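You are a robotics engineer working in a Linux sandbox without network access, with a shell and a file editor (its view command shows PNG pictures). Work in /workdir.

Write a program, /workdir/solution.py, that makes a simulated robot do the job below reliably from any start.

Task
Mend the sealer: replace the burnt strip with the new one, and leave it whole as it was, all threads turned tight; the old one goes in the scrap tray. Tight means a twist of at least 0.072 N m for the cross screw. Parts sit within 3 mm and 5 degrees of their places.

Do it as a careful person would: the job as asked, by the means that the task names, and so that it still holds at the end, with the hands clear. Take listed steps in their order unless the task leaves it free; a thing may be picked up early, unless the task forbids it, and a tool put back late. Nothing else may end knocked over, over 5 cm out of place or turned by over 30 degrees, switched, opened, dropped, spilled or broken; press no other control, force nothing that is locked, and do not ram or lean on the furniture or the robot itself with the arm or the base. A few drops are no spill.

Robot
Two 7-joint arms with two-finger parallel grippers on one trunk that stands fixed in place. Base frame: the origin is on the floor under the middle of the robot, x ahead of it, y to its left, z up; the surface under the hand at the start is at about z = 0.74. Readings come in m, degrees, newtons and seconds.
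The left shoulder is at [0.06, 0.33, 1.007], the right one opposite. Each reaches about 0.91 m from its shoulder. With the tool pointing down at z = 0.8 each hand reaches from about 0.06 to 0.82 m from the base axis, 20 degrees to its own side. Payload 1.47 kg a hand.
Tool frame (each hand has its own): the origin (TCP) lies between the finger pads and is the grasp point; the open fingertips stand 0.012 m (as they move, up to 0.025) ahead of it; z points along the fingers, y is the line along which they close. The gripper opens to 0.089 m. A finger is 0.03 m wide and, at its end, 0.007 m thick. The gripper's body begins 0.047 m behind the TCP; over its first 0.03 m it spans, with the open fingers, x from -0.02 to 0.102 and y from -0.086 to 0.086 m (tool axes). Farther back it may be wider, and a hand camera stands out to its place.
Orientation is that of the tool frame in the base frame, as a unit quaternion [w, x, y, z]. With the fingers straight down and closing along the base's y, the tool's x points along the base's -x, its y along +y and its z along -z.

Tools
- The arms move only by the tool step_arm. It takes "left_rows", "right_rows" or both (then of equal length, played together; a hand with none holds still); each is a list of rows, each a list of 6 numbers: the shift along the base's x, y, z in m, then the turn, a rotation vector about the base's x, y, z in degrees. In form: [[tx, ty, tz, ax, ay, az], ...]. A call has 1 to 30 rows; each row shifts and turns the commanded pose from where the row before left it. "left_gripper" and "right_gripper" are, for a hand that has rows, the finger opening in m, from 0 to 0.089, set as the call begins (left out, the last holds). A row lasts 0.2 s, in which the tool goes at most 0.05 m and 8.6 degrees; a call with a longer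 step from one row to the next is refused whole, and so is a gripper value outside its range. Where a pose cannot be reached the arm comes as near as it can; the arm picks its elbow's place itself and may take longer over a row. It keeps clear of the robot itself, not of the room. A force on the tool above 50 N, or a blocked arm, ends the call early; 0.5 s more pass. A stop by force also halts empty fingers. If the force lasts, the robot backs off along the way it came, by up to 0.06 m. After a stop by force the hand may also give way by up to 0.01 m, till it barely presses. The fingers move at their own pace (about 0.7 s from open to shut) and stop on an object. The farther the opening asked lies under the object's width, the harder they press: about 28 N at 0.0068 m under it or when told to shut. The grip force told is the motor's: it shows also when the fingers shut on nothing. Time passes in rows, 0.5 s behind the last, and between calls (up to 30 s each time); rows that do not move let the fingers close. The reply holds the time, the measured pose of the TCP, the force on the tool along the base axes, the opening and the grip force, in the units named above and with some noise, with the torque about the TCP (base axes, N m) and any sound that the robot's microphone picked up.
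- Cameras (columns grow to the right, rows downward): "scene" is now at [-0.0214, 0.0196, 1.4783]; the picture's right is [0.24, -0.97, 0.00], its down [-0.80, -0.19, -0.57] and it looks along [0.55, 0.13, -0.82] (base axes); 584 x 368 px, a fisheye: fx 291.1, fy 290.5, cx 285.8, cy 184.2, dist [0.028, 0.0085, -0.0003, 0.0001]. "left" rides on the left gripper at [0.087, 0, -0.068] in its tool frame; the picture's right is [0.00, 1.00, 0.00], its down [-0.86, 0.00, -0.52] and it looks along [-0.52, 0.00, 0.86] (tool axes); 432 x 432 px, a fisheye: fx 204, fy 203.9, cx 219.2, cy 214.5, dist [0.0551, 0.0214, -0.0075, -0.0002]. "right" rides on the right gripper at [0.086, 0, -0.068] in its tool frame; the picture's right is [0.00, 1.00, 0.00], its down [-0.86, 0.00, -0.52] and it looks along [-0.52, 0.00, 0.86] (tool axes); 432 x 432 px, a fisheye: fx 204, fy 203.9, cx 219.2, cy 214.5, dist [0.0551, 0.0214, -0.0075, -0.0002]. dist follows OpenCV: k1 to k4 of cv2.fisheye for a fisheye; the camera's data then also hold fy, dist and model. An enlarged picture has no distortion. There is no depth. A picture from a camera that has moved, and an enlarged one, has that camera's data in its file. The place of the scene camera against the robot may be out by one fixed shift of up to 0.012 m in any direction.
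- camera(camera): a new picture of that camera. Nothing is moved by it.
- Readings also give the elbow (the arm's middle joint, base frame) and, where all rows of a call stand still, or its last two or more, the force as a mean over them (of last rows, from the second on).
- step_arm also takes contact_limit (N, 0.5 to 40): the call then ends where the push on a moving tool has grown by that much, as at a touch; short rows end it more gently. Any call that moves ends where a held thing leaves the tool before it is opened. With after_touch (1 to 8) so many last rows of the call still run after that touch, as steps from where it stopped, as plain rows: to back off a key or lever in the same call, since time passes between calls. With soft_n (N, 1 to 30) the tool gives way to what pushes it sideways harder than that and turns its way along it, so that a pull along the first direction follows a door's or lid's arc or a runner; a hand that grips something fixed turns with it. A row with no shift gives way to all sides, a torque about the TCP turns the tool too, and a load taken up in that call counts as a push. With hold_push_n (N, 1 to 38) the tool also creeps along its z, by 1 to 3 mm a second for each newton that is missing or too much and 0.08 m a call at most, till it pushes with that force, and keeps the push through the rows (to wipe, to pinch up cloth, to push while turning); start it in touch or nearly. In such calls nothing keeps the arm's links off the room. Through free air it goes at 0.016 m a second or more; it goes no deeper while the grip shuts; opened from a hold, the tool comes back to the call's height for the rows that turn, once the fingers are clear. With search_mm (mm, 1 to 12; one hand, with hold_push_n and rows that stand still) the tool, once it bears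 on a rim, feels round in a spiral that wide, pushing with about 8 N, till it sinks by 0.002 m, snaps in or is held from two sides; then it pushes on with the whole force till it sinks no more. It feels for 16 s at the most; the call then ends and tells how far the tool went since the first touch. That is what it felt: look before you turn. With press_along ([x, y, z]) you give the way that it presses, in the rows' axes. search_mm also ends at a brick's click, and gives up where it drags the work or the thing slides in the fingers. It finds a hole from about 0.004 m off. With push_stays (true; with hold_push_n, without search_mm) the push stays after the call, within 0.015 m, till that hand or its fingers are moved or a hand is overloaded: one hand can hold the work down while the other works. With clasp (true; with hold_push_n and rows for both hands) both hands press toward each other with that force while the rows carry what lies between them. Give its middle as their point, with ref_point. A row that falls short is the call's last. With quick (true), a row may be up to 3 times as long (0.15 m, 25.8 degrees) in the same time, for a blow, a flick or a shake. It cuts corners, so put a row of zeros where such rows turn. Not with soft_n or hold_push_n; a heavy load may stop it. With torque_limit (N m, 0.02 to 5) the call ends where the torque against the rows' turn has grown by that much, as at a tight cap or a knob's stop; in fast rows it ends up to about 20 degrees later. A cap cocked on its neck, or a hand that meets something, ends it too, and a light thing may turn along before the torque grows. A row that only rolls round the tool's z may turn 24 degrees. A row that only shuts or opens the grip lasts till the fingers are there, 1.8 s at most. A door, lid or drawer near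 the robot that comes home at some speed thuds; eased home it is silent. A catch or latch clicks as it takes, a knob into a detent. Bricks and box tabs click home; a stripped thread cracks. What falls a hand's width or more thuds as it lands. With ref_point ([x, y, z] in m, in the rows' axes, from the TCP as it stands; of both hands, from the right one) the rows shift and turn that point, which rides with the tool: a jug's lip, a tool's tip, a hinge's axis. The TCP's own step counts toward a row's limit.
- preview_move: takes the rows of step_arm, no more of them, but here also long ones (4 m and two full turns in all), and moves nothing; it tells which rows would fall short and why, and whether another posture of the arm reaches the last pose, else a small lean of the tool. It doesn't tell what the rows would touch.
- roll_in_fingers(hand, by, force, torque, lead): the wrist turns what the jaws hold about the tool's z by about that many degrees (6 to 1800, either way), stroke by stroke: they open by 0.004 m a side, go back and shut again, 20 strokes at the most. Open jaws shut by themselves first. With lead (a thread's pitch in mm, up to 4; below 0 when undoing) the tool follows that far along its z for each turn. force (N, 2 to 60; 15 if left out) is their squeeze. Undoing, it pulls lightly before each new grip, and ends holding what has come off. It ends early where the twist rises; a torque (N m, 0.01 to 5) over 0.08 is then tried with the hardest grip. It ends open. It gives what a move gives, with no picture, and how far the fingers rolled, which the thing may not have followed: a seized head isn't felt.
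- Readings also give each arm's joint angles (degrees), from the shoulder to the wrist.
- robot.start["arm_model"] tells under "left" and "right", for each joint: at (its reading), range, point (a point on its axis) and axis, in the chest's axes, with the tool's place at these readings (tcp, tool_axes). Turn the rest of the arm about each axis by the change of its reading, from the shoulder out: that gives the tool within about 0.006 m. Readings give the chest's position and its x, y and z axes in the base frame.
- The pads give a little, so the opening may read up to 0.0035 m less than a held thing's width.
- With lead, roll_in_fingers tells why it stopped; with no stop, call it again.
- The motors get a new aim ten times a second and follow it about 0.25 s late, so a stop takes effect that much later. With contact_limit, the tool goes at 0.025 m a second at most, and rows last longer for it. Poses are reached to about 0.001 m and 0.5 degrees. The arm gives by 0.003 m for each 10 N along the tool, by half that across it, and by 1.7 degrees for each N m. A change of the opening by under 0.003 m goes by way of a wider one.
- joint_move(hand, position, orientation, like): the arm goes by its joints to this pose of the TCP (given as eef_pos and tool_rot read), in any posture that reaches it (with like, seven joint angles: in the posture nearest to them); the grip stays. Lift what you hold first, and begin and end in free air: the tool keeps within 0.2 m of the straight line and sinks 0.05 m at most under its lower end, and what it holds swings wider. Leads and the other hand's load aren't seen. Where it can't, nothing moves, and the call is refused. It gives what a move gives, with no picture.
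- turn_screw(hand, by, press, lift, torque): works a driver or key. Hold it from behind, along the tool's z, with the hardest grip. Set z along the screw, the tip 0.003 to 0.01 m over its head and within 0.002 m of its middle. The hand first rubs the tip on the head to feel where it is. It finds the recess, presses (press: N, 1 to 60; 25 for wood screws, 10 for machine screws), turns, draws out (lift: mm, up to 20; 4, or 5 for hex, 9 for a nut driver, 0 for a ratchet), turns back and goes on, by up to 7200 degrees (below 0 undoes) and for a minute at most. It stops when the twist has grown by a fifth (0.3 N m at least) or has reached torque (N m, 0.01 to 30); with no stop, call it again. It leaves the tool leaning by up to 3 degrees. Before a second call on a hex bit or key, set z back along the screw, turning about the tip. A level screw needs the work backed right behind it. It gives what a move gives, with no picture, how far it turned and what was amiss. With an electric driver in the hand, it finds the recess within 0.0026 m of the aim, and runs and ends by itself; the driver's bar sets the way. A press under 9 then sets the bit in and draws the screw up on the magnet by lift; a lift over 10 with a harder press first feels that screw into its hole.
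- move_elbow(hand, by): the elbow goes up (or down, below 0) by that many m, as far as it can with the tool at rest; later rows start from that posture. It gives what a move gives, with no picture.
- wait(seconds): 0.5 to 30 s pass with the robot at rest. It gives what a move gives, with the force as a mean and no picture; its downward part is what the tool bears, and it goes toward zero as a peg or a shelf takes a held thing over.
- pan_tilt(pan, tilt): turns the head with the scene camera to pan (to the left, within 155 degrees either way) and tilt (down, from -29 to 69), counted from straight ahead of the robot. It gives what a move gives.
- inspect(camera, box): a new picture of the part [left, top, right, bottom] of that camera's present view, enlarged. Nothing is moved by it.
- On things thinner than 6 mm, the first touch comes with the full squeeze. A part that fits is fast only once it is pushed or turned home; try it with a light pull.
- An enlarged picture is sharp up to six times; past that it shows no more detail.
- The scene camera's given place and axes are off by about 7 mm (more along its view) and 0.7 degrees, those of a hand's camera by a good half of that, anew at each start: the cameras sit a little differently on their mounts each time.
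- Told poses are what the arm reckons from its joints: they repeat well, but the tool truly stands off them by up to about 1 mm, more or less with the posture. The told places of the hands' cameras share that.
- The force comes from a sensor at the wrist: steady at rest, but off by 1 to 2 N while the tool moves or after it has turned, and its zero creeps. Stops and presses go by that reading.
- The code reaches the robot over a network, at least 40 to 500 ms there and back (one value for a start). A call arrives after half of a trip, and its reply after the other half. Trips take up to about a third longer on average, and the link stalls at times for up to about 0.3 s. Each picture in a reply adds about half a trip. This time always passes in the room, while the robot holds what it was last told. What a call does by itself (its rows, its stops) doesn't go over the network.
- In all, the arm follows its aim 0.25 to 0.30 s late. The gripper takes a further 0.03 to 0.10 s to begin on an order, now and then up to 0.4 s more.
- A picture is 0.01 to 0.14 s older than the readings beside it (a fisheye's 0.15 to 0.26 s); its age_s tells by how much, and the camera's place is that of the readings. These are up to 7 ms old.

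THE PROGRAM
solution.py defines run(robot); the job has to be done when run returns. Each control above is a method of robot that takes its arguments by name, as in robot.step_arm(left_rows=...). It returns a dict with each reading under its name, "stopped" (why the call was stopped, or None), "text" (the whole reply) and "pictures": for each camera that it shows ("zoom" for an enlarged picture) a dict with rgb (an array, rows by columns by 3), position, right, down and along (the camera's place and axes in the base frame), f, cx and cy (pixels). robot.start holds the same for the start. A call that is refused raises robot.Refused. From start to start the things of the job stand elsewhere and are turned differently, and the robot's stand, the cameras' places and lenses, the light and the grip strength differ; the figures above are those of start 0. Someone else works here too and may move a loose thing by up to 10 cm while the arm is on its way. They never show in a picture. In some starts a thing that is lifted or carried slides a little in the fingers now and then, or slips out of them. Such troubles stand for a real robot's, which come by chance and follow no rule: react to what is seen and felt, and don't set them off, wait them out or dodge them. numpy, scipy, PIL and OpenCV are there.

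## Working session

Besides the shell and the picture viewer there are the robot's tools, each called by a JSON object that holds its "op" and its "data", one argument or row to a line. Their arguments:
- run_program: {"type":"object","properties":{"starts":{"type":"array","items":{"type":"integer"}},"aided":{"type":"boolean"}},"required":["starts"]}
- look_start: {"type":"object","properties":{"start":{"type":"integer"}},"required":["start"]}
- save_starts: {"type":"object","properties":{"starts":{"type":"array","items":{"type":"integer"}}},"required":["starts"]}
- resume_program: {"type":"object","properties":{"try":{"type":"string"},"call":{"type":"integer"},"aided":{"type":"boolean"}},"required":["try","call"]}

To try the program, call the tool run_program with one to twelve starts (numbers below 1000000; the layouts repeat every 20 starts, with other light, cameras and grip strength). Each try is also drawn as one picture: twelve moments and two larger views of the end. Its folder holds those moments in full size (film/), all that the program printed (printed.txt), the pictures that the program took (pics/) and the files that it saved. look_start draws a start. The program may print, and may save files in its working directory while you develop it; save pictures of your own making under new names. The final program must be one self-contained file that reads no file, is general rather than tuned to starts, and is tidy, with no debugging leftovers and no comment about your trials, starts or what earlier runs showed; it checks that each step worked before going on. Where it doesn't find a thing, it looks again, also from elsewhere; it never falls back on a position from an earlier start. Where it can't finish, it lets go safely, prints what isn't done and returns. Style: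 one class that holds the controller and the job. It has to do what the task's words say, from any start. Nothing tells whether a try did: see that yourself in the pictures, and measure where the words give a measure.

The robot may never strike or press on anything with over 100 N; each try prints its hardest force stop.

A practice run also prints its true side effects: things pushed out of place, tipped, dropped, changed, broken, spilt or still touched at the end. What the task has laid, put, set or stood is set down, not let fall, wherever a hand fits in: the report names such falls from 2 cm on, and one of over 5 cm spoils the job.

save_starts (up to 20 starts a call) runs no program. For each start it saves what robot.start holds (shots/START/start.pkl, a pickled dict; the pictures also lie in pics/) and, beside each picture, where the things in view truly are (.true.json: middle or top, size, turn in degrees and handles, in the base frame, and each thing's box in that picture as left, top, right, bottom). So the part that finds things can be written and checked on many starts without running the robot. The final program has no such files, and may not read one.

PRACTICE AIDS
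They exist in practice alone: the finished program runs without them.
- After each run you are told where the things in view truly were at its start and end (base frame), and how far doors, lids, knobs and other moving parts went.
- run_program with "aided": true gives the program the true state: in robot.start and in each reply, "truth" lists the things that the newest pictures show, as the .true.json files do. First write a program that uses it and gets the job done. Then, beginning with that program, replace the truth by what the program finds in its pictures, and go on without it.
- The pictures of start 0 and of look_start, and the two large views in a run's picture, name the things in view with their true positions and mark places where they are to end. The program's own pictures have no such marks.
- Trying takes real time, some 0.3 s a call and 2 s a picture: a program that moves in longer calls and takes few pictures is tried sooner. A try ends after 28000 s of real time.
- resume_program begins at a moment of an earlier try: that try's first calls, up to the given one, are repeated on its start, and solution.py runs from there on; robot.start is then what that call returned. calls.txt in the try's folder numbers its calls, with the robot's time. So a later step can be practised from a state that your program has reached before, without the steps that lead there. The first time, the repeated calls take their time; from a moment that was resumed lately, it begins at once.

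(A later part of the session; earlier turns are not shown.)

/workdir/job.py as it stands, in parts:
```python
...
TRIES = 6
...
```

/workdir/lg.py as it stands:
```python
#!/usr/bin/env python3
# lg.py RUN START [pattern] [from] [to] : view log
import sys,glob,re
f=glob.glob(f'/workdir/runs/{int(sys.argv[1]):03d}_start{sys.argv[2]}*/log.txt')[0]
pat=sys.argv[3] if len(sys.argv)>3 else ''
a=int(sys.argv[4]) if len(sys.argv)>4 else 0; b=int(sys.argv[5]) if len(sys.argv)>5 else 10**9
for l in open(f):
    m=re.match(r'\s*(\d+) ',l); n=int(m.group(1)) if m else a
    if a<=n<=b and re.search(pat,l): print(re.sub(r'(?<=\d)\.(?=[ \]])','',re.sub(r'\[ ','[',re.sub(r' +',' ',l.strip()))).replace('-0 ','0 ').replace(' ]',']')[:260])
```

```bash
cd /workdir
cat hs.py; for s in 120 121 122 123 124 126 127 128 129 133 135; do echo "== $s"; ./hs.py 34 $s | cut -c1-900; done
```

```text
#!/usr/bin/env python3
# hs.py RUN START : screw heights and turns
import sys,glob,re
f=glob.glob(f'/workdir/runs/{int(sys.argv[1]):03d}_start{sys.argv[2]}*/log.txt')[0]
L=[re.sub(r'\[ ','[',re.sub(r' +',' ',l.strip())) for l in open(f)]
for i,l in enumerate(L):
    if 'STEP' in l and ('screw' in l): print(l)
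    if 'TROUBLE' in l: print(l)
    if 'HEIGHT' in l:
        t=[re.sub(r'.*screw |yaw |\. ',' ',x) for x in L[i+1:i+3] if 'truth' in x]
        d=[x for x in L[max(0,i-12):i] if 'driver H' in x][-1:]
        b=[x for x in L[max(0,i-4):i] if ' body ' in x][-1:]
        print(' ',l.split()[0],'H',l.split()[5],'|',*t,'| drv',*[re.search(r'H ([\d.]+) moved (\[.*?\])',x).expand(r'\1 \2') for x in d],'| body',*[re.search(r'at \[(\S+ \S+)',x).group(1) for x in b])
    if ' turn_ ' in l:
        m=re.search(r'(\[.*?\]) (\[.*?\]) F (\[.*?\]) w (\S+) \[.*?\] (.*)',l); p=re.search(r'\[.*?\]',L[i-1]).group(0)
        print('     ',p,'->',m.group(1),m.group(2),'w',m.group(4),m.group(5).replace('turned: ','').replace('stopped: ','')[:90])
== 120
234 342 STEP 5 undo the right screw real 517
  286 H -0.1 |  [-1 -118 -1.]  -90.0 tilt 0 z [-9 7.] | drv 0.79 [0.35 -0.03 0.65 -0.69 0. 0.34] | body 402.55 29.53
      [402.1 -88.3 983.9] -> [399.5 -86.5 981.7] [0.5 0.5 -92.3] w 28.8 -473.0
  306 H 1.0 |  [-0 -118 -0.]  99.0 tilt 0 z [-8 8.] | drv 0.81 [0.23 0.05 0.11 0.27 0. 0.07] | body 402.49 29.82
      [402.5 -88.1 985. ] -> [399.8 -85.9 982.9] [0.8 0.6 -95.2] w 28.8 -929.0
  325 H 3.3 |  [-0 -118 2.]  -82.0 tilt 0 z [-6 10.] | drv 0.78 [0.12 0.1 0.11 0.04 -0. 0.05] | body 402.46 29.75
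      [403.2 -88.4 986.5] -> [402.3 -88.4 979.9] [-0.6 1.3 65.2] w 29.5 -693.0 | the twist has grown
  344 H 4.8 |  [-1 -118 4.]  -116.0 tilt 0 z [-4 12.] | drv 0.79 [-0.09 0.14 -0.03 0.1 0. -0.14] | body 402.51 29.87
344 685 STEP 6 undo the left screw real 972
  358 H 0.0 |  [-1 119 -1.]  -90.0 tilt 0 z [-9 7.]  [-1 -117 4.]  -116.0 tilt 0 z [-4 12.] | drv 0.79 [-0.21 0.17 0.17 0.04 -0. -0.15] | body 402.72 29.46
      [402.9 146. 983.8] -> [399. 146.4 981.7] [0.7 1.7 -17. ] w 29.3 -493.0
  378 H 0.9 |  [-1 118 -0.]  -22.0 tilt 0 z [-8 8.]  [-1 -118 4.]  -116.0 tilt 0 z [-4 12.] | drv 0.80 [-0.1 0.14 -0. 0.55 0. -0.45] | body 402.77 29.62
      [403.3 144.9 985.3] -> [399.2 142.4 974.3] [3.9 -0.1 -140.4] w 29.3 -483.0 | the bit has found no recess
  396 H 2.1 |  [-1 118 1.]  130.0 tilt 0 z [-7 9.]  [-1 -118 4.]  -116.0 tilt 0 z [-4 12.] | drv 0.99 [-0.58 0.24 -1.42 -0.51 -0. 0.49] | body 402.83 29.56
      [403.5 147.5 986.5] -> [402.8 142.3 978.2] [1.3 1.1 -48. ] w 29.3 -122.0 | the bit has left its recess
  415 H 3.0 |  [-1 119 2.]  121.0 tilt 0 z [-6 10.]  [-1 -117 4.]  -116.0 tilt 0 z [-4 12.] | drv 0.99 [-0.23 0.12 -0.37 0.27 0. -0.13] | body 402.95 29.18
      [403.3 147. 987.3] -> [402.2 141.7 979.4] [1.3 0.8 -48.1] w 29.3 -121.0 | the bit has left its recess
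  434 H 3.9 |  [-1 118 3.]  122.0 tilt 0 z [-5 11.]  [-1 -118 4.]  -116.0 tilt 0 z [-4 12.] | drv 0.99 [-0.22 0.12 -0.15 0.22 -0. -0. ] | body 402.98 29.59
      [404.2 146.7 988.2] -> [404.4 143.7 980.2] [0.6 1.3 -33.2] w 29.3 -136.0 | the bit has left its recess
  454 H 4.6 |  [-1 118 3.]  135.0 tilt 0 z [-5 11.]  [-1 -118 4.]  -116.0 tilt 0 z [-4 12.] | drv 0.99 [-0.07 0.07 -0.11 0.27 -0. -0.14] | body 403.09 29.54
454 1107 STEP 7 take out the right screw real 1564
476 1142 TROUBLE the right screw does not come free
480 1156 TROUBLE the left hand has met something on its way
482 1158 TROUBLE the left hand has met something on its way
== 121
236 360 STEP 5 undo the right screw real 510
  290 H 0.1 |  [0 -117 -1.]  -90.0 tilt 0 z [-9 7.] | drv 0.99 [-0.27 0.11 -0.85 -0.21 0. 1.13] | body 401.55 79.4
      [404.6 -41.5 984.8] -> [400.8 -36.6 981.4] [0.1 1.7 -92.4] w 28.8 -473.0
  309 H 1.3 |  [1 -117 0.]  99.0 tilt 0 z [-8 8.] | drv 0.99 [-0.17 0.11 -0.42 -0.85 -0. -0.67] | body 401.46 79.49
      [402.4 -39.2 985.1] -> [400.1 -35.2 982.5] [-0.1 0.5 -91.8] w 28.8 -473.0
  328 H 3.0 |  [1 -117 2.]  9.0 tilt 0 z [-6 10.] | drv 0.98 [-0.1 0.08 -0.07 0.21 -0. -0.12] | body 401.46 79.48
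      [400.4 -39.6 986.8] -> [400.7 -36.7 983.5] [0.3 0.6 -88.7] w 28.8 -484.0
  347 H 4.0 |  [0 -117 3.]  -79.0 tilt 0 z [-5 11.] | drv 0.98 [-0.04 0.07 -0.09 0.14 -0. -0.13] | body 401.51 79.35
      [402. -40.5 988.2] -> [401.2 -36.5 984.3] [0.4 0.9 -89.3] w 28.8 -484.0
  365 H 5.0 |  [0 -117 4.]  -174.0 tilt 0 z [-4 12.] | drv 0.98 [-0.01 0.04 0.12 0.13 -0. -0.12] | body 401.85 79.44
365 776 STEP 6 undo the left screw real 1049
  379 H -0.4 |  [1 119 -1.]  -90.0 tilt 0 z [-9 7.]  [1 -117 4.]  -174.0 tilt 0 z [-4 12.] | drv 0.99 [0.03 0.04 -0.05 0.01 -0. 0.01] | body 401.4 79.42
      [401.1 194.3 983.6] -> [400. 198.1 982. ] [0.1 0.6 -11.1] w 28.8 -533.0
  398 H 1.1 |  [0 118 0.]  -175.0 tilt 0 z [-8 8.]  [0 -118 4.]  -174.0 tilt 0 z [-4 12.] | drv 0.98 [-0.01 0.05 0.02 0.09 -0. -0.04] | body 401.52 79.7
      [402.1 195.7 985. ] -> [399.7 198.8 983.1] [-0.1 0.6 -1.8] w 28.8 -171.0
  417 H 2.0 |  [1 118 1.]  -82.0 tilt 0 z [-7 9.]  [1 -118 4.]  -174.0 tilt 0 z [-4 12.] | drv 0.99 [0.02 0.02 0.17 -0.04 -0. -0.06] | body 401.31 79.65
      [401.3 195.1 985.7] -> [401. 197.2 984.6] [0.1 0.9 -10.6] w 28.8 -534.0
  436 H 3.5 |  [1 119 3.]  -87.0 tilt 0 z [-5 11.]  [1 -117 4.]  -174.0 tilt 0 z [-4 12.] | drv 0.99 [-0.04 0.06 -0.14 0.07 0. -0.03] | body 401.35 79.37
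      [402.3 194.2 987.6] -> [401. 198.4 984.5] [-0. 1.1 -1.3] w 28.8 -171.0
  455 H 5.0 |  [0 119 4.]  9.0 tilt 0 z [-4 12.]  [0 -117 4.]  -174.0 tilt 0 z [-4 12.] | drv 0.98 [-0.02 0.04 -0.07 -0.19 -0. 0.12] | body 401.6 79.38
455 1132 STEP 7 take out the right screw real 1543
493 1198 STEP 8 take out the left screw real 1614
713 1483 STEP 13 set the left screw in real 1942
762 1549 STEP 14 set the right screw in real 2027
798 1598 STEP 15 tighten the left screw real 2083
  815 H 4.8 |  [1 119 4.]  21.0 tilt 0 z [-4 12.]  [1 -117 4.]  -168.0 tilt 0 z [-4 12.] | drv 0.99 [-0.07 0.06 -0.07 -0.07 0. 0.01] | body 401.49 79.49
      [402.3 195.9 989.1] -> [400.5 199.6 983.9] [-0.1 0.9 5.7] w 28.8 171.0
  834 H 3.6 |  [1 118 3.]  -75.0 tilt 0 z [-5 11.]  [1 -118 4.]  -168.0 tilt 0 z [-4 12.] | drv 0.97 [0. 0.04 0.06 0.06 -0. -0.08] | body 401.46 79.6
      [402.4 195. 987.9] -> [400.2 198.4 982.1] [0. 0.6 12.9] w 28.8 333.0
  852 H 2.8 |  [0 118 2.]  109.0 tilt 0 z [-6 10.]  [0 -118 4.]  -168.0 tilt 0 z [-4 12.] | drv 0.98 [-0.05 0.06 -0.11 0.07 -0. -0.01] | body 401.58 79.65
      [402. 195.7 986.8] -> [400.8 198.5 980.7] [0.5 0.7 -26.6] w 28.8 899.0
  870 H 0.5 |  [1 118 -1.]  -111.0 tilt 0 z [-9 7.]  [1 -118 4.]  -168.0 tilt 0 z [-4 12.] | drv 0.99 [0.18 -0.03 0.38 -0.1 -0. -0.02] | body 401.31 79.58
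      [400.8 195.5 985. ] -> [401.4 197.9 975.4] [-0.8 0.4 84. ] w 28.8 231.0 | the twist has grown
  888 H -0.2 |  [1 118 -1.]  -2.0 tilt 0 z [-9 7.]  [1 -118 4.]  -168.0 tilt 0 z [-4 12.] | drv 0.99 [-0.03 0.06 -0.2 0.03 -0. -0. ] | body 401.36 79.57
      [401.5 194.5 983.6] -> [403.3 197.3 975.4] [0.1 0.9 69.2] w 28.8 0.0 | the twist has grown
  906 H -0.2 |  [0 118 -1.]  -10.0 tilt 0 z [-9 7.]  [0 -118 4.]  -168.0 tilt 0 z [-4 12.] | drv 0.99 [0.03 0.04 0.04 -0.03 0. 0.04] | body 401.54 79.57
906 1950 STEP 16 tighten the right screw real 2519
  920 H 5.0 |  [0 -118 4.]  -168.0 tilt 0 z [-4 12.] | drv 0.98 [0.03 0.04 0.06 -0.01 0. 0.02] | body 401.58 79.56
      [400.8 -41.6 988.8] -> [400.6 -36. 982.7] [-0.1 0.2 -5.3] w 28.8 647.0
  938 H 3.8 |  [0 -117 2.]  -86.0 tilt 0 z [-6 10.] | drv 0.98 [-0.12 0.09 -0.24 -0.27 0. 0.19] | body 401.65 79.06
      [401.5 -41.4 988.2] -> [400.9 -36.9 982.3] [-0. 0.3 -5. ] w 28.8 634.0
  956 H 2.3 |  [0 -117 1.]  5.0 tilt 0 z [-7 9.] | drv 0.99 [-0.01 0.04 0.1 0.03 0. -0.07] | body 401.65 79.43
      [401.3 -41.7 986.1] -> [401.4 -36.5 981.6] [-0. 0.8 -13.9] w 28.8 41.0
  975 H 2.2 |  [0 -117 1.]  -95.0 tilt 0 z [-7 9.] | drv 0.99 [0.01 0.03 -0.03 0.03 -0. 0.03] | body 401.62 79.26
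      [401.5 -39.9 986.2] -> [401.5 -37.1 975.2] [-0.7 0.5 165.6] w 28.8 831.0 | the twist has grown
  994 H 0.3 |  [0 -117 -1.]  170.0 tilt 0 z [-9 7.] | drv 0.98 [-0.07 0.07 -0.21 -0.09 -0. 0.06] | body 401.55 79.25
      [401.9 -41.6 984.1] -> [401.4 -38.3 975.5] [-0.6 -0.2 152.9] w 28.8 3.0 | the twist has grown
  1013 H 0.3 |  [1 -117 -1.]  160.0 tilt 0 z [-9 7.] | drv 0.99 [-0.08 0.08 -0.05 0.04 0. -0.05] | body 401.44 79.25
1103 2501 TROUBLE the arm does not sit right
== 122
233 309 STEP 5 undo the right screw real 470
  286 H 0.4 |  [1 -117 -1.]  -90.0 tilt 0 z [-9 7.] | drv 0.98 [-0.67 0.25 -1.8 0.74 -0. 2.67] | body 450.65 29.37
      [458.2 -89.9 984.2] -> [462.2 -86.6 974.4] [-1.6 1. -71.3] w 28.8 -396.0 | the bit has left its recess
  304 H 0.6 |  [1 -117 -1.]  46.0 tilt 0 z [-9 7.] | drv 0.99 [-0.41 0.14 -0.55 -2.6 0.03 -1.39] | body 450.9 29.24
      [452. -85. 985.1] -> [451.4 -93.4 981.8] [-0.5 0.9 -78.6] w 28.8 -101.0
  323 H 1.4 |  [1 -117 -0.]  21.0 tilt 0 z [-8 8.] | drv 0.99 [-0.18 0.08 -0.34 0.54 0. -0.09] | body 451.11 29.36
      [452.9 -86.4 986.3] -> [452. -88.3 980.2] [-1.1 -0.5 84.3] w 28.8 0.0 | the bit has found no recess
  342 H 1.8 |  [1 -118 -0.]  -169.0 tilt 0 z [-8 8.] | drv 0.79 [0.1 0.11 0.27 -0.24 -0. -0.3 ] | body 451.11 29.54
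      [451.3 -86.4 986.3] -> [449.8 -91.7 977.5] [-0. -0.5 -103.9] w 28.8 -136.0 | the bit has left its recess
  361 H 2.4 |  [1 -118 1.]  -4.0 tilt 0 z [-7 9.] | drv 0.76 [-0.1 0.17 -0.3 -0.12 -0. 0.06] | body 451.03 29.61
      [451.6 -85.2 986.6] -> [447.3 -81.4 979.4] [-0.9 0.5 -89.2] w 28.8 -353.0 | it comes no further out
  380 H 2.6 |  [1 -117 1.]  19.0 tilt 0 z [-7 9.] | drv 0.78 [-0.05 0.16 0.01 -0.25 0. 0.24] | body 451.17 29.5
      [451.1 -84.9 986.6] -> [450.2 -86.1 984. ] [-0.4 -0.3 -95.2] w 28.8 -999.0
  399 H 4.5 |  [1 -118 3.]  -85.0 tilt 0 z [-5 11.] | drv 0.78 [-0. 0.15 0.08 0.17 0. -0.19] | body 451.29 29.55
399 777 STEP 6 undo the left screw real 1099
  413 H 0.2 |  [1 118 -1.]  -90.0 tilt 0 z [-9 7.]  [1 -118 3.]  -85.0 tilt 0 z [-5 11.] | drv 0.77 [0.05 0.12 0. 0. 0. -0.01] | body 451.07 29.76
      [451.4 152.1 984. ] -> [446.6 158.1 978.8] [-0.6 0.1 -59.1] w 28.8 -384.0 | it comes no further out
  433 H 0.2 |  [1 118 -1.]  -90.0 tilt 0 z [-9 7.]  [1 -118 3.]  -85.0 tilt 0 z [-5 11.] | drv 0.77 [0. 0.13 -0.04 0.01 -0. -0.03] | body 451.32 29.8
      [451.7 151. 985. ] -> [451.2 148.5 982.2] [-0.2 -0. -64.3] w 28.8 -1009.0
  451 H 2.3 |  [1 118 1.]  131.0 tilt 0 z [-7 9.]  [1 -118 3.]  -85.0 tilt 0 z [-5 11.] | drv 0.76 [0.02 0.12 0.05 -0.04 -0. 0.03] | body 451.26 29.95
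      [452.1 151.1 986.6] -> [451.3 149.5 984.4] [-0.4 -0.4 -65.8] w 28.8 -909.0
  469 H 4.4 |  [1 118 3.]  -52.0 tilt 0 z [-5 11.]  [1 -118 3.]  -85.0 tilt 0 z [-5 11.] | drv 0.79 [-0.05 0.15 -0.16 0.17 0. -0.08] | body 451.24 29.93
469 1030 STEP 7 take out the right screw real 1472
491 1062 TROUBLE the right screw does not come free
  507 H 4.9 |  [1 -117 3.]  -86.0 tilt 0 z [-5 11.] | drv 0.79 [-0.08 0.17 -0.14 0.05 -0. -0.03] | body 450.97 29.44
      [450.6 -84.5 989.3] -> [447.1 -80. 981.1] [0.3 0.4 -84.6] w 28.8 -464.0 | it comes no further out
  526 H 5.0 |  [1 -118 3.]  -86.0 tilt 0 z [-5 11.] | drv 0.78 [-0.05 0.15 0.03 -0.18 0. 0.05] | body 451.16 29.53
548 1182 TROUBLE the right screw does not come free
  564 H 4.7 |  [1 -118 3.]  -86.0 tilt 0 z [-5 11.] | drv 0.78 [-0.01 0.13 0. 0.06 0. -0.03] | body 451.08 29.55
      [451.8 -86.1 989.6] -> [450.4 -87.3 984.5] [0.1 0.1 -92.8] w 28.8 -958.0 | it comes no further out
  582 H 5.4 |  [1 -117 4.]  97.0 tilt 0 z [-4 12.] | drv 0.81 [-0.04 0.17 -0.08 0.3 0. -0.05] | body 451.09 29.33
619 1338 STEP 8 take out the left screw real 1821
655 1378 TROUBLE the left screw does not come free
657 1386 TROUBLE the driver slipped out of the fingers
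  719 H 4.5 |  [1 118 3.]  -54.0 tilt 0 z [-5 11.]  [-59 -259 -50.]  95.0 tilt 0 z [-58 -42.] | drv 0.99 [-0.22 -0.02 -0.33 -0.44 -0. 0.26] | body 451.04 29.53
      [452.3 146.1 989.1] -> [450.4 148.9 984.6] [-0.4 0.6 -70. ] w 31.3 -474.0
  738 H 5.3 |  [1 118 4.]  -161.0 tilt 0 z [-4 12.]  [-59 -259 -50.]  95.0 tilt 0 z [-58 -42.] | drv 0.99 [-0.03 -0.08 -0.03 0.21 0. -0.07] | body 451.21 29.68
968 1836 STEP 13 set the left screw in real 2401
1007 1892 STEP 14 set the right screw in real 2475
1042 1931 STEP 15 tighten the left screw real 2522
  1058 H 5.3 |  [1 118 4.]  -153.0 tilt 0 z [-4 12.]  [1 -118 4.]  95.0 tilt 0 z [-4 12.] | drv 0.99 [0.04 -0.1 0.03 -0.18 -0. -0.09] | body 451.31 29.7
      [451.9 145.8 988.9] -> [451.1 148.7 983.3] [0.1 0.6 22. ] w 31.3 736.0
  1076 H 3.9 |  [1 118 2.]  -159.0 tilt 0 z [-6 10.]  [1 -118 4.]  95.0 tilt 0 z [-4 12.] | drv 0.98 [0.03 -0.1 -0.01 -0.09 -0. -0.13] | body 451.06 29.98
      [451.9 146.1 988. ] -> [451.4 147.5 982. ] [0.2 0.5 21.7] w 31.3 736.0
  1094 H 2.2 |  [1 118 1.]  -160.0 tilt 0 z [-7 9.]  [1 -118 4.]  95.0 tilt 0 z [-4 12.] | drv 0.98 [0.01 -0.08 -0.01 -0.02 0. -0.07] | body 451.05 29.99
      [451.2 146. 986.6] -> [451.8 148.4 980.1] [0.1 0.7 22. ] w 31.3 736.0
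  1112 H 0.4 |  [1 118 -1.]  -155.0 tilt 0 z [-9 7.]  [1 -118 4.]  95.0 tilt 0 z [-4 12.] | drv 0.97 [-0.05 -0.06 0.03 -0.04 -0. -0.02] | body 451.13 29.83
      [450.8 146.2 984.1] -> [453.3 146.1 975.5] [0.2 0.5 -168.6] w 31.3 4.0 | the twist has grown
  1130 H 0.4 |  [1 118 -1.]  -169.0 tilt 0 z [-9 7.]  [1 -118 4.]  95.0 tilt 0 z [-4 12.] | drv 0.98 [0.02 -0.1 -0.03 0.02 0. -0.01] | body 451.14 29.91
      [451.5 146.7 984.5] -> [453.6 146.3 975.4] [0.5 0.9 -88.9] w 31.3 0.0 | the twist has grown
  1148 H 0.1 |  [1 118 -1.]  -178.0 tilt 0 z [-9 7.]  [1 -118 4.]  95.0 tilt 0 z [-4 12.] | drv 0.97 [0.04 -0.1 0.07 -0.04 -0. 0.05] | body 451.38 29.93
1148 2254 STEP 16 tighten the right screw real 2889
  1162 H 5.2 |  [1 -117 4.]  95.0 tilt 0 z [-4 12.] | drv 0.99 [0.03 -0.1 0.06 0.02 -0. 0. ] | body 450.98 29.39
      [451. -90.5 988.8] -> [452.4 -87.2 984.2] [0.2 0.8 -32.8] w 31.3 473.0
  1180 H 4.4 |  [1 -118 2.]  -126.0 tilt 0 z [-6 10.] | drv 0.99 [0.03 -0.1 0.01 0.03 0. -0. ] | body 450.91 29.67
      [450.3 -90.7 988.4] -> [451.9 -87.1 982.4] [0.2 0.3 -27.5] w 31.3 898.0
  1198 H 1.9 |  [1 -117 -0.]  59.0 tilt 0 z [-8 8.] | drv 0.99 [-0.03 -0.08 -0.07 -0.05 -0. 0.08] | body 451.1 29.46
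      [450.5 -88.8 986. ] -> [450.9 -88.7 975.7] [-1. 0.3 169.6] w 31.3 722.0 | the twist has grown
  1217 H 0.6 |  [1 -118 -1.]  77.0 tilt 0 z [-9 7.] | drv 0.99 [-0.02 -0.09 -0.02 -0. 0. -0.07] | body 451.19 29.56
      [450.9 -90. 984.3] -> [451.8 -90. 975.6] [0.2 -0. 66.9] w 31.3 0.0 | the twist has grown
  1236 H 0.6 |  [1 -118 -1.]  67.0 tilt 0 z [-9 7.] | drv 0.99 [-0.02 -0.07 -0.02 0.02 -0. 0.07] | body 450.84 29.55
== 123
234 306 STEP 5 undo the right screw real 483
  286 H 0.6 |  [1 -118 -1.]  -90.0 tilt 0 z [-9 7.] | drv 0.94 [0.67 -0.19 -2.52 -0.14 0. -2.41] | body 401.06 -20.43
      [407.2 -139.8 983.5] -> [401.4 -135.9 981.6] [-1. 1.6 -61.8] w 29.3 -503.0
  306 H 1.6 |  [1 -118 -0.]  133.0 tilt 0 z [-8 8.] | drv 0.97 [0.52 -0.15 -0.56 -0.9 0.02 1.7 ] | body 400.97 -20.41
< truncated lines 160-345 >
...93. 984.5] -> [399.5 98.1 982.4] [0.4 0.6 -65.2] w 28.7 -383.0
  433 H 2.7 |  [-1 119 2.]  36.0 tilt 0 z [-6 10.]  [-1 -117 4.]  26.0 tilt 0 z [-4 12.] | drv 0.99 [0.14 0. -0.26 0.07 -0. 0. ] | body 402.55 -21.41
      [401.5 93.7 985.8] -> [399.1 99. 983.8] [-0.2 0.3 -31. ] w 28.7 -1049.0
  452 H 5.0 |  [-1 120 4.]  -21.0 tilt 0 z [-4 12.]  [-1 -116 4.]  26.0 tilt 0 z [-4 12.] | drv 0.99 [-0.11 0.08 0.32 0.14 0. 0.18] | body 402.64 -21.59
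452 1045 STEP 7 take out the right screw real 1496
474 1077 TROUBLE the right screw does not come free
  490 H 5.5 |  [-1 -116 4.]  26.0 tilt 0 z [-4 12.] | drv 0.99 [-0.11 0.09 0.12 0.09 0. 0.1 ] | body 402.59 -22.04
      [402.3 -140.8 988.6] -> [400.4 -137.6 984.2] [0.4 0.5 -101. ] w 28.7 -434.0 | it comes no further out
  508 H 5.5 |  [-0 -116 4.]  91.0 tilt 0 z [-4 12.] | drv 0.99 [-0.07 0.08 0.11 0.03 0. 0. ] | body 402.45 -21.59
545 1212 STEP 8 take out the left screw real 1674
781 1451 STEP 13 set the left screw in real 1967
820 1504 STEP 14 set the right screw in real 2036
855 1542 STEP 15 tighten the left screw real 2081
  871 H 4.7 |  [-0 120 4.]  -27.0 tilt 0 z [-4 12.]  [-0 -116 4.]  91.0 tilt 0 z [-4 12.] | drv 0.99 [-0.08 0.08 0.11 -0.08 -0. 0.02] | body 402.4 -21.54
      [402.8 95.1 987.9] -> [400.2 97.7 973.6] [1.5 3.3 -138.6] w 28.7 0.0 | the bit has found no recess
  889 H 4.7 |  [-0 119 4.]  -27.0 tilt 0 z [-4 12.]  [-0 -117 4.]  91.0 tilt 0 z [-4 12.] | drv 0.99 [-0.03 0.06 0.03 -0.22 -0. -0.04] | body 402.33 -21.41
      [402.3 94.3 988. ] -> [394.3 96. 973.8] [0.8 3. -125.3] w 28.7 0.0 | the bit has found no recess
  907 H 4.6 |  [-0 120 4.]  -27.0 tilt 0 z [-4 12.]  [-0 -116 4.]  91.0 tilt 0 z [-4 12.] | drv 0.99 [0. 0.06 -0.14 -0.22 0. -0.13] | body 402.26 -21.62
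      [402.7 93.1 988.3] -> [397. 101. 973.7] [2.3 3. -173.4] w 28.7 0.0 | the bit has found no recess
  926 H 4.7 |  [-0 119 4.]  -27.0 tilt 0 z [-4 12.]  [-0 -117 4.]  91.0 tilt 0 z [-4 12.] | drv 0.99 [0.08 0.03 -0.1 -0.29 0. -0.23] | body 402.42 -21.43
      [401.9 91.9 988.5] -> [398.3 100.3 973.5] [1.4 3.5 -156.8] w 28.7 0.0 | the bit has found no recess
  946 H 4.9 |  [-0 120 4.]  -27.0 tilt 0 z [-4 12.]  [-0 -116 4.]  91.0 tilt 0 z [-4 12.] | drv 0.99 [-0.01 0.07 0.12 -0.15 -0. -0.14] | body 402.32 -21.74
      [403.9 91. 988.1] -> [397.4 93.6 973.8] [1.5 2.9 -149.3] w 28.7 0.0 | the bit has found no recess
  964 H 4.6 |  [-0 120 4.]  -26.0 tilt 0 z [-4 12.]  [-0 -116 4.]  91.0 tilt 0 z [-4 12.] | drv 0.99 [0.03 0.04 -0.03 -0.22 -0. -0.07] | body 402.27 -21.69
      [402.7 91.9 987.9] -> [395.3 94. 973.6] [1.7 2.8 -149.5] w 28.7 0.0 | the bit has found no recess
  982 H 4.7 |  [-0 120 4.]  -27.0 tilt 0 z [-4 12.]  [-0 -116 4.]  91.0 tilt 0 z [-4 12.] | drv 0.99 [-0.26 0.11 0.55 0.84 0. 0.69] | body 402.2 -21.74
      [403.1 94.4 988.4] -> [398.4 117.2 974.9] [-1.8 1.4 2.1] w 28.7 111.0
  1001 H 4.8 |  [-1 120 4.]  -26.0 tilt 0 z [-4 12.]  [-1 -116 4.]  91.0 tilt 0 z [-4 12.] | drv 0.97 [-0.2 0.12 0.12 -0.26 -0. -0.21] | body 402.57 -22.03
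      [402.8 92.7 988.3] -> [398. 117.4 974.6] [-1.7 1.1 1.3] w 28.7 111.0
  1020 H 4.9 |  [-1 119 4.]  -26.0 tilt 0 z [-4 12.]  [-1 -117 4.]  91.0 tilt 0 z [-4 12.] | drv 0.99 [0. 0.05 0.06 -0.23 -0. -0.19] | body 402.83 -22.05
      [402.6 92.3 987.9] -> [398.4 93.7 973.5] [1.3 3.4 -139.7] w 28.7 0.0 | the bit has found no recess
  1038 H 5.0 |  [-1 119 4.]  -26.0 tilt 0 z [-4 12.]  [-1 -117 4.]  91.0 tilt 0 z [-4 12.] | drv 0.99 [0.07 0.02 -0.14 -0.23 0. -0.08] | body 402.73 -21.9
      [403. 91.8 988.4] -> [394.9 99.8 973.7] [2.4 2.9 -155.6] w 28.7 0.0 | the bit has found no recess
  1057 H 4.6 |  [-1 119 4.]  -26.0 tilt 0 z [-4 12.]  [-1 -117 4.]  91.0 tilt 0 z [-4 12.] | drv 0.99 [0.03 0.04 0.04 -0.09 -0. -0.15] | body 402.53 -21.79
      [403.1 91.2 987.7] -> [394.6 99.4 973.9] [2.2 2.9 -156.1] w 28.7 0.0 | the bit has found no recess
  1076 H 4.7 |  [0 119 4.]  -26.0 tilt 0 z [-4 12.]  [-1 -117 4.]  91.0 tilt 0 z [-4 12.] | drv 0.99 [0.07 0.02 -0.27 -0.05 -0. -0.18] | body 402.62 -21.81
      [403.8 90.9 988.4] -> [399.1 97.6 973.8] [1.8 3.2 -177.6] w 28.7 0.0 | the bit has found no recess
  1095 H 4.8 |  [0 119 4.]  -26.0 tilt 0 z [-4 12.]  [-1 -117 4.]  91.0 tilt 0 z [-4 12.] | drv 0.99 [-0.06 0.06 0.16 -0.2 0. -0.13] | body 402.69 -21.93
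      [403.9 91.1 988.5] -> [396.4 99.6 973.6] [1.6 3. -155.7] w 28.7 0.0 | the bit has found no recess
  1113 H 5.0 |  [0 119 4.]  -26.0 tilt 0 z [-4 12.]  [-1 -117 4.]  91.0 tilt 0 z [-4 12.] | drv 0.82 [0.02 -0.03 0.22 0.72 -0. -0.44] | body 402.56 -22.
      [405.9 91.7 1012.9] -> [379.9 99.6 994.1] [-2.5 0.6 57.4] w 29.0 34.0 | the bit has left its recess
  1171 H 4.9 |  [-0 119 4.]  -26.0 tilt 0 z [-4 12.]  [-1 -117 4.]  91.0 tilt 0 z [-4 12.] | drv 0.78 [-0.58 0.17 2.56 -1.47 -0. 2.16] | body 403.02 -22.02
      [398.4 92.1 990.2] -> [400.6 95.6 985.8] [1.6 2.4 4.5] w 33.6 664.0
  1189 H 3.2 |  [0 119 2.]  -47.0 tilt 0 z [-6 10.]  [-1 -117 4.]  91.0 tilt 0 z [-4 12.] | drv 0.85 [-0.84 0.21 0.24 -1.05 -0.02 -2.13] | body 402.98 -21.73
      [400.8 87.2 988.7] -> [397. 92.9 980.1] [2.1 2. 10.2] w 32.9 241.0 | the bit has found no recess
  1207 H 2.5 |  [-0 119 1.]  -10.0 tilt 0 z [-7 9.]  [-1 -117 4.]  91.0 tilt 0 z [-4 12.] | drv 0.78 [-0.47 -0.02 0.36 2.24 -0. -0.09] | body 403.11 -22.01
      [403.4 91.9 988.4] -> [425.8 97.1 972. ] [0. 2.1 47.9] w 32.9 44.0 | the bit has left its recess
  1225 H 2.4 |  [0 119 1.]  -10.0 tilt 0 z [-7 9.]  [-1 -117 4.]  91.0 tilt 0 z [-4 12.] | drv 0.87 [-0.41 -0.04 0.44 1.94 0. 1.48] | body 402.8 -22.2
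      [403.4 99.2 986.8] -> [406.4 104.3 971.7] [4. -1.1 -149.1] w 32.9 0.0 | the bit has found no recess
  1244 H 2.4 |  [0 119 1.]  -10.0 tilt 0 z [-7 9.]  [-1 -117 4.]  91.0 tilt 0 z [-4 12.] | drv 0.86 [-0.13 -0.1 0.02 0.53 0. 0.47] | body 402.73 -22.
      [401.4 100.8 986.7] -> [405.9 108.1 984.4] [3.7 0.4 -102.6] w 32.9 0.0 | the bit has slid off the head
  1263 H 2.5 |  [0 119 1.]  -10.0 tilt 0 z [-7 9.]  [-1 -117 4.]  91.0 tilt 0 z [-4 12.] | drv 0.88 [0.09 -0.18 -0.27 -1.15 0. -0.82] | body 402.84 -22.01
      [402.1 97. 987.1] -> [423.3 98.4 971. ] [0.1 2.9 61.5] w 32.9 173.0 | the bit has left its recess
1267 3265 TROUBLE the left screw does not get tight
  1282 H 2.4 |  [0 119 1.]  -8.0 tilt 0 z [-7 9.]  [-1 -117 4.]  91.0 tilt 0 z [-4 12.] | drv 0.87 [0.53 -0.32 -1.03 -1.19 -0. -1.02] | body 402.64 -21.91
      [402.5 91.8 985.1] -> [406.2 96.1 973.9] [3.4 -1.1 -179.6] w 32.9 0.0 | the bit has found no recess
  1300 H 2.0 |  [0 119 1.]  175.0 tilt 0 z [-7 9.]  [-1 -117 4.]  91.0 tilt 0 z [-4 12.] | drv 0.88 [0.29 -0.21 -0.34 0.22 -0. 0.04] | body 402.89 -22.09
      [404.1 91.9 985.6] -> [408. 96.9 973.9] [3.8 -0.3 -161.9] w 32.5 0.0 | the bit has found no recess
  1318 H 1.9 |  [0 119 1.]  113.0 tilt 0 z [-7 9.]  [-1 -117 4.]  91.0 tilt 0 z [-4 12.] | drv 0.87 [0.2 -0.19 -0.3 -0.13 0. -0. ] | body 402.74 -22.07
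      [402.8 90.9 985.2] -> [410.4 97.8 974. ] [3.2 -0.7 -170.2] w 32.5 0.0 | the bit has found no recess
  1336 H 1.9 |  [0 119 1.]  108.0 tilt 0 z [-7 9.]  [-1 -117 4.]  91.0 tilt 0 z [-4 12.] | drv 0.86 [0.07 -0.14 0.03 -0.15 -0. 0. ] | body 402.87 -22.
      [404. 91. 985.4] -> [407.4 102.1 973.9] [3.6 -1.3 -178.9] w 32.5 0.0 | the bit has found no recess
  1354 H 1.9 |  [0 119 1.]  108.0 tilt 0 z [-7 9.]  [-1 -117 4.]  91.0 tilt 0 z [-4 12.] | drv 0.86 [0.11 -0.15 0.01 -0.09 -0. -0.02] | body 402.84 -21.98
      [404.1 90.5 985.4] -> [400.9 96.6 980. ] [-0.3 1.8 17.6] w 32.5 656.0
  1372 H 0.4 |  [0 119 -1.]  53.0 tilt 0 z [-9 7.]  [-1 -117 4.]  91.0 tilt 0 z [-4 12.] | drv 0.85 [0.05 -0.14 -0.41 -0.17 0. -0.17] | body 402.66 -22.2
      [403.6 90.4 983.4] -> [403.9 95.9 974.9] [-1.2 1.8 101.7] w 32.5 84.0 | the twist has grown
  1390 H -0.2 |  [0 119 -1.]  -41.0 tilt 0 z [-9 7.]  [-1 -117 4.]  91.0 tilt 0 z [-4 12.] | drv 0.87 [0.11 -0.15 -0.08 0.01 0. -0.01] | body 402.81 -22.2
      [403.9 89.3 983.3] -> [403.3 93.6 974.7] [2.8 1.6 -175.2] w 32.5 4.0 | the twist has grown
  1408 H -0.3 |  [0 119 -1.]  -52.0 tilt 0 z [-9 7.]  [-1 -117 4.]  91.0 tilt 0 z [-4 12.] | drv 0.86 [0.03 -0.12 0.01 0.03 -0. 0.03] | body 402.84 -21.85
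1408 3776 STEP 16 tighten the right screw real 4893
  1422 H 5.3 |  [-0 -116 4.]  91.0 tilt 0 z [-4 12.] | drv 0.87 [-0.05 -0.09 0.08 -0.02 0. -0.03] | body 402.49 -22.66
      [401. -145.5 988.8] -> [400.8 -139.1 982.4] [0.9 2.1 -32.4] w 32.5 868.0
  1440 H 3.5 |  [-0 -117 2.]  -87.0 tilt 0 z [-6 10.] | drv 0.86 [0.08 -0.15 -0.15 -0.22 0. -0.02] | body 402.49 -22.42
      [401.7 -146.3 986.8] -> [400. -137.9 980.2] [0.9 2.1 -38.1] w 32.5 889.0
  1458 H 1.3 |  [-1 -117 0.]  86.0 tilt 0 z [-8 8.] | drv 0.87 [0.07 -0.14 -0.12 -0.08 0. -0.01] | body 402.88 -22.41
      [402.5 -147.6 984.4] -> [400.2 -139.5 974.8] [3.5 0.3 -142.2] w 32.5 309.0 | the twist has grown
  1477 H 0.1 |  [-1 -117 -1.]  69.0 tilt 0 z [-9 7.] | drv 0.87 [0.09 -0.13 -0.14 0.02 0. -0.01] | body 402.66 -22.42
      [401.9 -147. 983.2] -> [400.4 -140.7 974.9] [-0.2 2. 22.6] w 32.5 3.0 | the twist has grown
  1496 H 0.1 |  [-1 -117 -1.]  60.0 tilt 0 z [-9 7.] | drv 0.86 [0.05 -0.13 -0.09 0.07 -0. -0.01] | body 402.53 -22.45
== 133
234 310 STEP 5 undo the right screw real 490
  285 H 0.2 |  [-1 -119 -1.]  -90.0 tilt 0 z [-9 7.] | drv 0.82 [0.07 0.13 -1.13 0.75 0. 0.57] | body 453.08 81.28
      [452.7 -36.2 983.7] -> [449.3 -33.3 980.9] [-0. 0.4 -49.2] w 28.8 -91.0
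  305 H 0.3 |  [-1 -119 -1.]  -41.0 tilt 0 z [-9 7.] | drv 0.81 [0.11 0.13 -0.14 -0.91 -0. -0.81] | body 453.13 81.43
      [452.8 -38.5 983.6] -> [450. -34.8 985.7] [1.3 1.3 -82.2] w 28.8 -837.0
  324 H 2.4 |  [-1 -119 1.]  114.0 tilt 0 z [-7 9.] | drv 0.98 [-0.16 0.11 0.69 -0.12 -0. -0.26] | body 453.34 81.23
      [454.4 -39.2 986.5] -> [449.3 -36.9 983.4] [0.8 0.4 -85.2] w 28.8 -1008.0
  343 H 4.8 |  [-1 -119 3.]  16.0 tilt 0 z [-5 11.] | drv 0.98 [-0.14 0.11 0.3 -0.07 -0. -0.14] | body 453.27 81.15
343 652 STEP 6 undo the left screw real 939
  357 H -0.2 |  [-1 117 -1.]  -90.0 tilt 0 z [-9 7.]  [-1 -119 3.]  16.0 tilt 0 z [-5 11.] | drv 0.98 [-0. 0.07 -0.15 0.05 -0. -0.02] | body 453.3 81.38
      [453.6 196.9 983.6] -> [449.1 198.6 980.9] [0.2 0.8 -50.6] w 28.8 -493.0
  376 H 1.0 |  [-2 117 0.]  143.0 tilt 0 z [-8 8.]  [-2 -119 3.]  16.0 tilt 0 z [-5 11.] | drv 0.98 [0.03 0.07 -0.19 -0.17 -0. -0.13] | body 453.57 81.48
      [454. 196.7 984.7] -> [449.8 199. 983. ] [0.4 1. -53.9] w 28.8 -1025.0
  395 H 3.0 |  [-1 117 2.]  47.0 tilt 0 z [-6 10.]  [-1 -119 3.]  16.0 tilt 0 z [-5 11.] | drv 0.98 [0.08 0.05 -0.03 -0.02 0. -0.01] | body 453.47 81.19
      [453.7 197.3 986.4] -> [451.6 198.6 979.8] [-0. 0.7 -39. ] w 28.8 -1007.0
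  414 H 4.5 |  [-1 117 4.]  -29.0 tilt 0 z [-4 12.]  [-1 -119 3.]  16.0 tilt 0 z [-5 11.] | drv 0.98 [-0.07 0.1 -0.12 0.04 -0. -0.08] | body 453.49 81.24
414 921 STEP 7 take out the right screw real 1351
436 954 TROUBLE the right screw does not come free
440 968 TROUBLE the left hand has met something on its way
442 970 TROUBLE the left hand has met something on its way
== 135
244 386 STEP 5 undo the right screw real 547
  296 H 0.4 |  [-1 -119 -1.]  -90.0 tilt 0 z [-9 7.] | drv 0.79 [0.14 0.14 -1.08 0.87 -0. 0.57] | body 503.27 -18.83
      [502.7 -133.4 984.5] -> [500.5 -135.1 981.5] [-0. -0.5 -73.2] w 28.8 -61.0
  316 H 0.3 |  [-1 -119 -1.]  -65.0 tilt 0 z [-9 7.] | drv 0.78 [0.11 0.15 -0.22 -0.31 -0. -0.32] | body 503.35 -18.6
      [503.6 -135.6 984.5] -> [499.6 -136. 981.2] [0.6 0.4 -70.4] w 28.8 -586.0
  335 H 1.9 |  [-1 -119 -0.]  123.0 tilt 0 z [-8 8.] | drv 0.79 [0.06 0.16 -0.09 -0.29 -0. -0.52] | body 503.17 -18.56
      [503.4 -136. 985.9] -> [502.5 -139.2 985.8] [0.1 1. -71. ] w 28.8 -231.0
  354 H 2.0 |  [-1 -119 1.]  41.0 tilt 0 z [-7 9.] | drv 0.81 [-0.04 0.17 -0.07 0.15 0. -0.04] | body 503.43 -18.65
      [505.2 -135.2 985.4] -> [502.2 -134.5 983.2] [-1.1 -0.2 -70.8] w 28.8 -231.0
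  373 H 3.0 |  [-1 -119 2.]  119.0 tilt 0 z [-6 10.] | drv 0.77 [-0.03 0.17 0.04 0.39 -0. 0.48] | body 503.39 -18.51
      [502.9 -135.1 987.3] -> [501.2 -135.6 984.3] [0.1 0.3 -88.5] w 28.8 -948.0
  392 H 5.8 |  [-1 -119 4.]  11.0 tilt 0 z [-4 12.] | drv 0.81 [0.1 0.14 -0.11 -0.25 -0. -0.29] | body 503.28 -18.73
392 943 STEP 6 undo the left screw real 1266
  406 H 0.2 |  [-1 117 -1.]  -90.0 tilt 0 z [-9 7.]  [-1 -119 4.]  11.0 tilt 0 z [-4 12.] | drv 0.78 [0.01 0.16 0.03 0.03 -0. 0.01] | body 503.42 -18.56
      [504.7 100. 984.1] -> [506.5 103.5 975.7] [-0.9 -0. 151.6] w 28.8 0.0 | the bit has found no recess
  424 H 0.1 |  [-1 117 -1.]  -86.0 tilt 0 z [-9 7.]  [-1 -119 4.]  11.0 tilt 0 z [-4 12.] | drv 0.81 [0.01 0.17 -0.02 0.01 0. 0.08] | body 503.36 -18.56
      [503.8 100.1 983.4] -> [501.6 100.1 979.9] [-0.2 0.6 -70. ] w 28.8 -51.0
  442 H 0.3 |  [-1 117 -1.]  -59.0 tilt 0 z [-9 7.]  [-1 -119 4.]  11.0 tilt 0 z [-4 12.] | drv 0.79 [0.02 0.16 -0.03 -0.07 0. -0.05] | body 503.49 -18.73
      [504.8 100.6 984.6] -> [501.3 98.7 980.2] [0.4 0.5 -78. ] w 28.8 -566.0
  460 H 1.5 |  [-1 116 -0.]  114.0 tilt 0 z [-8 8.]  [-1 -120 4.]  11.0 tilt 0 z [-4 12.] | drv 0.80 [0.01 0.16 -0.11 0.15 0. -0.02] | body 503.39 -18.48
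      [503.7 101.2 984.8] -> [499.9 107.5 980.2] [0.5 0.6 -70. ] w 28.8 -393.0 | it comes no further out
  479 H 1.6 |  [-2 117 -0.]  169.0 tilt 0 z [-8 8.]  [-2 -119 4.]  11.0 tilt 0 z [-4 12.] | drv 0.81 [0.03 0.16 -0.03 -0.04 -0. 0.02] | body 503.72 -18.75
      [504.7 100. 984.9] -> [503.9 106.1 978.6] [0.7 0.9 -71.8] w 28.8 -433.0 | it comes no further out
  498 H 1.8 |  [-2 117 -0.]  -163.0 tilt 0 z [-8 8.]  [-2 -119 4.]  11.0 tilt 0 z [-4 12.] | drv 0.82 [-0.02 0.18 0.12 -0.02 0. 0.01] | body 503.9 -18.63
      [504.7 100.2 985.2] -> [503.5 106.3 980. ] [0.9 0.6 -77.5] w 28.8 -414.0 | it comes no further out
  517 H 1.8 |  [-2 117 -0.]  -130.0 tilt 0 z [-8 8.]  [-2 -119 4.]  11.0 tilt 0 z [-4 12.] | drv 0.77 [0.07 0.15 -0.1 -0.06 -0. 0. ] | body 503.62 -18.52
      [503.3 100.7 985.4] -> [500.7 98.7 983.4] [0.5 0.7 -80.5] w 28.8 -908.0
  535 H 3.5 |  [-2 117 2.]  20.0 tilt 0 z [-6 10.]  [-2 -119 4.]  11.0 tilt 0 z [-4 12.] | drv 0.78 [0.13 0.13 -0.08 0.01 0. -0.06] | body 503.61 -18.59
      [504.3 99.8 987.1] -> [495. 97.8 978.3] [0.2 -0.2 -65.6] w 28.8 -151.0 | the bit has left its recess
  553 H 3.8 |  [-2 117 3.]  -162.0 tilt 0 z [-5 11.]  [-2 -119 4.]  11.0 tilt 0 z [-4 12.] | drv 0.77 [0.03 0.16 -0.1 -0.15 0. -0.01] | body 503.71 -18.6
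      [504.5 98.7 987. ] -> [501.6 100.2 983.8] [0.2 1.2 -77.4] w 28.8 -938.0 | it comes no further out
  571 H 5.2 |  [-2 117 4.]  21.0 tilt 0 z [-4 12.]  [-2 -119 4.]  11.0 tilt 0 z [-4 12.] | drv 0.81 [-0.05 0.18 -0.04 0.02 0. -0.1 ] | body 503.81 -18.87
571 1651 STEP 7 take out the right screw real 2125
608 1712 STEP 8 take out the left screw real 2196
828 2007 STEP 13 set the left screw in real 2541
863 2074 TROUBLE the left screw stopped 2.4 mm short of its place
884 2108 TROUBLE the left screw stopped 5.3 mm short of its place
909 2156 TROUBLE the left screw does not sit right
```

```bash
cd /workdir && ./lg.py 34 120 '' 454 482 | grep -v 'truth cross screw \|fit' | cut -c1-150; echo; ./lg.py 34 127 'DRIVER|TROUBLE|truth cross screwdriver|step_ l' 425 461 | cut -c1-170
```

```text
454 1107 HEIGHT left screw 4.6 threaded the bit has left its recess
454 1107 STEP 7 take out the right screw real 1564
455 1109 step_ l 2 [403.5 147.9 1036.6] [-0.1 0.1 89.9] F [-0.5, -0.4, -0.6] w 29.3
456 1112 step_ l 10 [362.7 364.4 1036.9] [-0.1 0 25.1] F [1.2, -1.4, 0.5] w 29.3
457 1116 step_ l 14 [363.5 364.2 969] [0 0 25.2] F [-0.3, -0.3, 4.6] w 19.6
458 1120 step_ r 15 [403.7 -92.4 901.8] [-0.1 -0.3 -90] F [-0.3, 0.1, 1.1] w 58.4 [51, -5, -16, 134, -2, 51, -54]
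459 1121 step_ r 1 [403.5 -92.6 901.7] [0 -0.3 -90] F [-0.4, 0.3, 0.7] w 14.4
462 1126 step_ r 12 [403.8 -92.6 854.6] [0 -0.3 -90] F [0.3, 0.0, 0.2] w 14.4
465 1128 step_ r 1 [403.9 -92.5 854.9] [0 -0.3 -90] F [0.3, -0.3, 0.1] w 14.4
466 1130 step_ r 7 [403.6 -93.9 846] [0 -0.3 -90] F [0.1, 0.3, 0.1] w 14.4
469 1133 step_ r 1 [403.6 -93.9 846.2] [0 -0.3 -90] F [0.1, 0.3, 0.0] w 14.4
470 1134 step_ r 1 [403.5 -93.6 846.2] [0.5 0.1 -90] F [0.2, 1.9, 0.0] w 8.8
471 1136 step_ r 7 [403.7 -93.8 846.4] [0.5 0.1 -90.2] F [-0.1, 0.0, 0.4] w 8.8 stopped in row 3 (right hand): TOUCH;
472 1137 step_ r 1 [403.4 -93.7 846.1] [0.5 0.1 -90] F [-0.4, 0.0, 0.1] w 14.4
473 1139 step_ r 8 [403.5 -93.6 876.4] [0.5 0.1 -90] F [0.2, 0.0, -0.1] w 14.4
474 1140 step_ r 1 [403.6 -94 901.1] [0.3 0.1 -90] F [-0.1, 0.0, 0.0] w 14.4
476 1142 RELEASED right screw [-0.12 0.14 0 0 0 -0.02]
476 1142 TROUBLE the right screw does not come free
477 1146 step_ r 15 [329.6 -499.6 1049.4] [0 0.3 -89.8] F [-0.1, 0.3, 0.0] w 14.4 [25, -45, -40, 131, -27, 88, -94]
478 1148 step_ l 5 [362.9 364.3 1034.6] [0.1 0.1 25.1] F [-0.2, -0.1, -1.0] w 19.6
479 1152 step_ l 12 [483.7 39.8 1034.6] [0 -0.1 89.8] F [-0.9, 0.1, -1.8] w 19.6
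480 1156 step_ l 17 [485 39.8 968.6] [0 -0.1 89.8] F [0.0, 0.2, 0.1] w 19.6 [27, 9, 8, 106, -2, 65, -55] stopped in row 17 (left hand): TOUCH;
480 1156 TROUBLE the left hand has met something on its way
481 1157 step_ r 1 [329.9 -500 1050.3] [-0.1 0.1 -89.8] F [0.0, 0.1, -0.1] w 14.4
482 1158 step_ l 3 [484.4 39.1 968.7] [0.1 -0.3 89.8] F [-0.2, 0.3, 0.3] w 19.6 stopped in row 3 (left hand): TOUCH;
482 1158 TROUBLE the left hand has met something on its way
482 1158 END real 1633

428 884 step_ l 2 [403.5 249.8 1026.7] [0.1 0.1 89.8] F [0.5, 0.5, -0.5] w 28.8
429 887 step_ l 10 [361.7 466 1026] [0.1 0 25.1] F [-0.2, 2.4, -0.9] w 28.8
430 890 step_ l 12 [361.5 465.9 966.1] [0.1 0.1 25.1] F [0.1, -0.5, -1.0] w 28.8
449 912 TROUBLE the right screw does not come free
451 920 step_ l 5 [361.4 466.7 1033.3] [0.1 0.1 25.1] F [0.0, -0.1, -1.1] w 28.8
452 922 step_ l 12 [483 143.9 1033.2] [0.3 0.1 90.1] F [0.7, -2.0, -0.6] w 28.8
453 926 step_ l 16 [483.3 143.8 953.6] [0.3 0.1 89.8] F [-0.1, 0.1, -0.5] w 28.8 [19, 0, 4, 120, 0, 61, -66]
454 930 step_ l 21 [483.2 143.8 908.5] [0.3 0.1 90] F [-0.1, -0.1, 1.2] w 28.8 [19, 3, 5, 124, 0, 54, -66] stopped in row 14 (left hand): TOUCH;
455 931 step_ l 4 [482.7 143.5 959] [0.1 0.1 90] F [-0.1, 0.0, 1.7] w 19.4
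459 932 TROUBLE the driver cannot be made out
461 936 step_ l 2 [482.6 142.9 959.1] [0.1 0.1 89.8] F [0.2, -0.2, 0.2] w 19.4 stopped in row 2 (left hand): TOUCH;
461 936 TROUBLE the left hand has met something on its way
```

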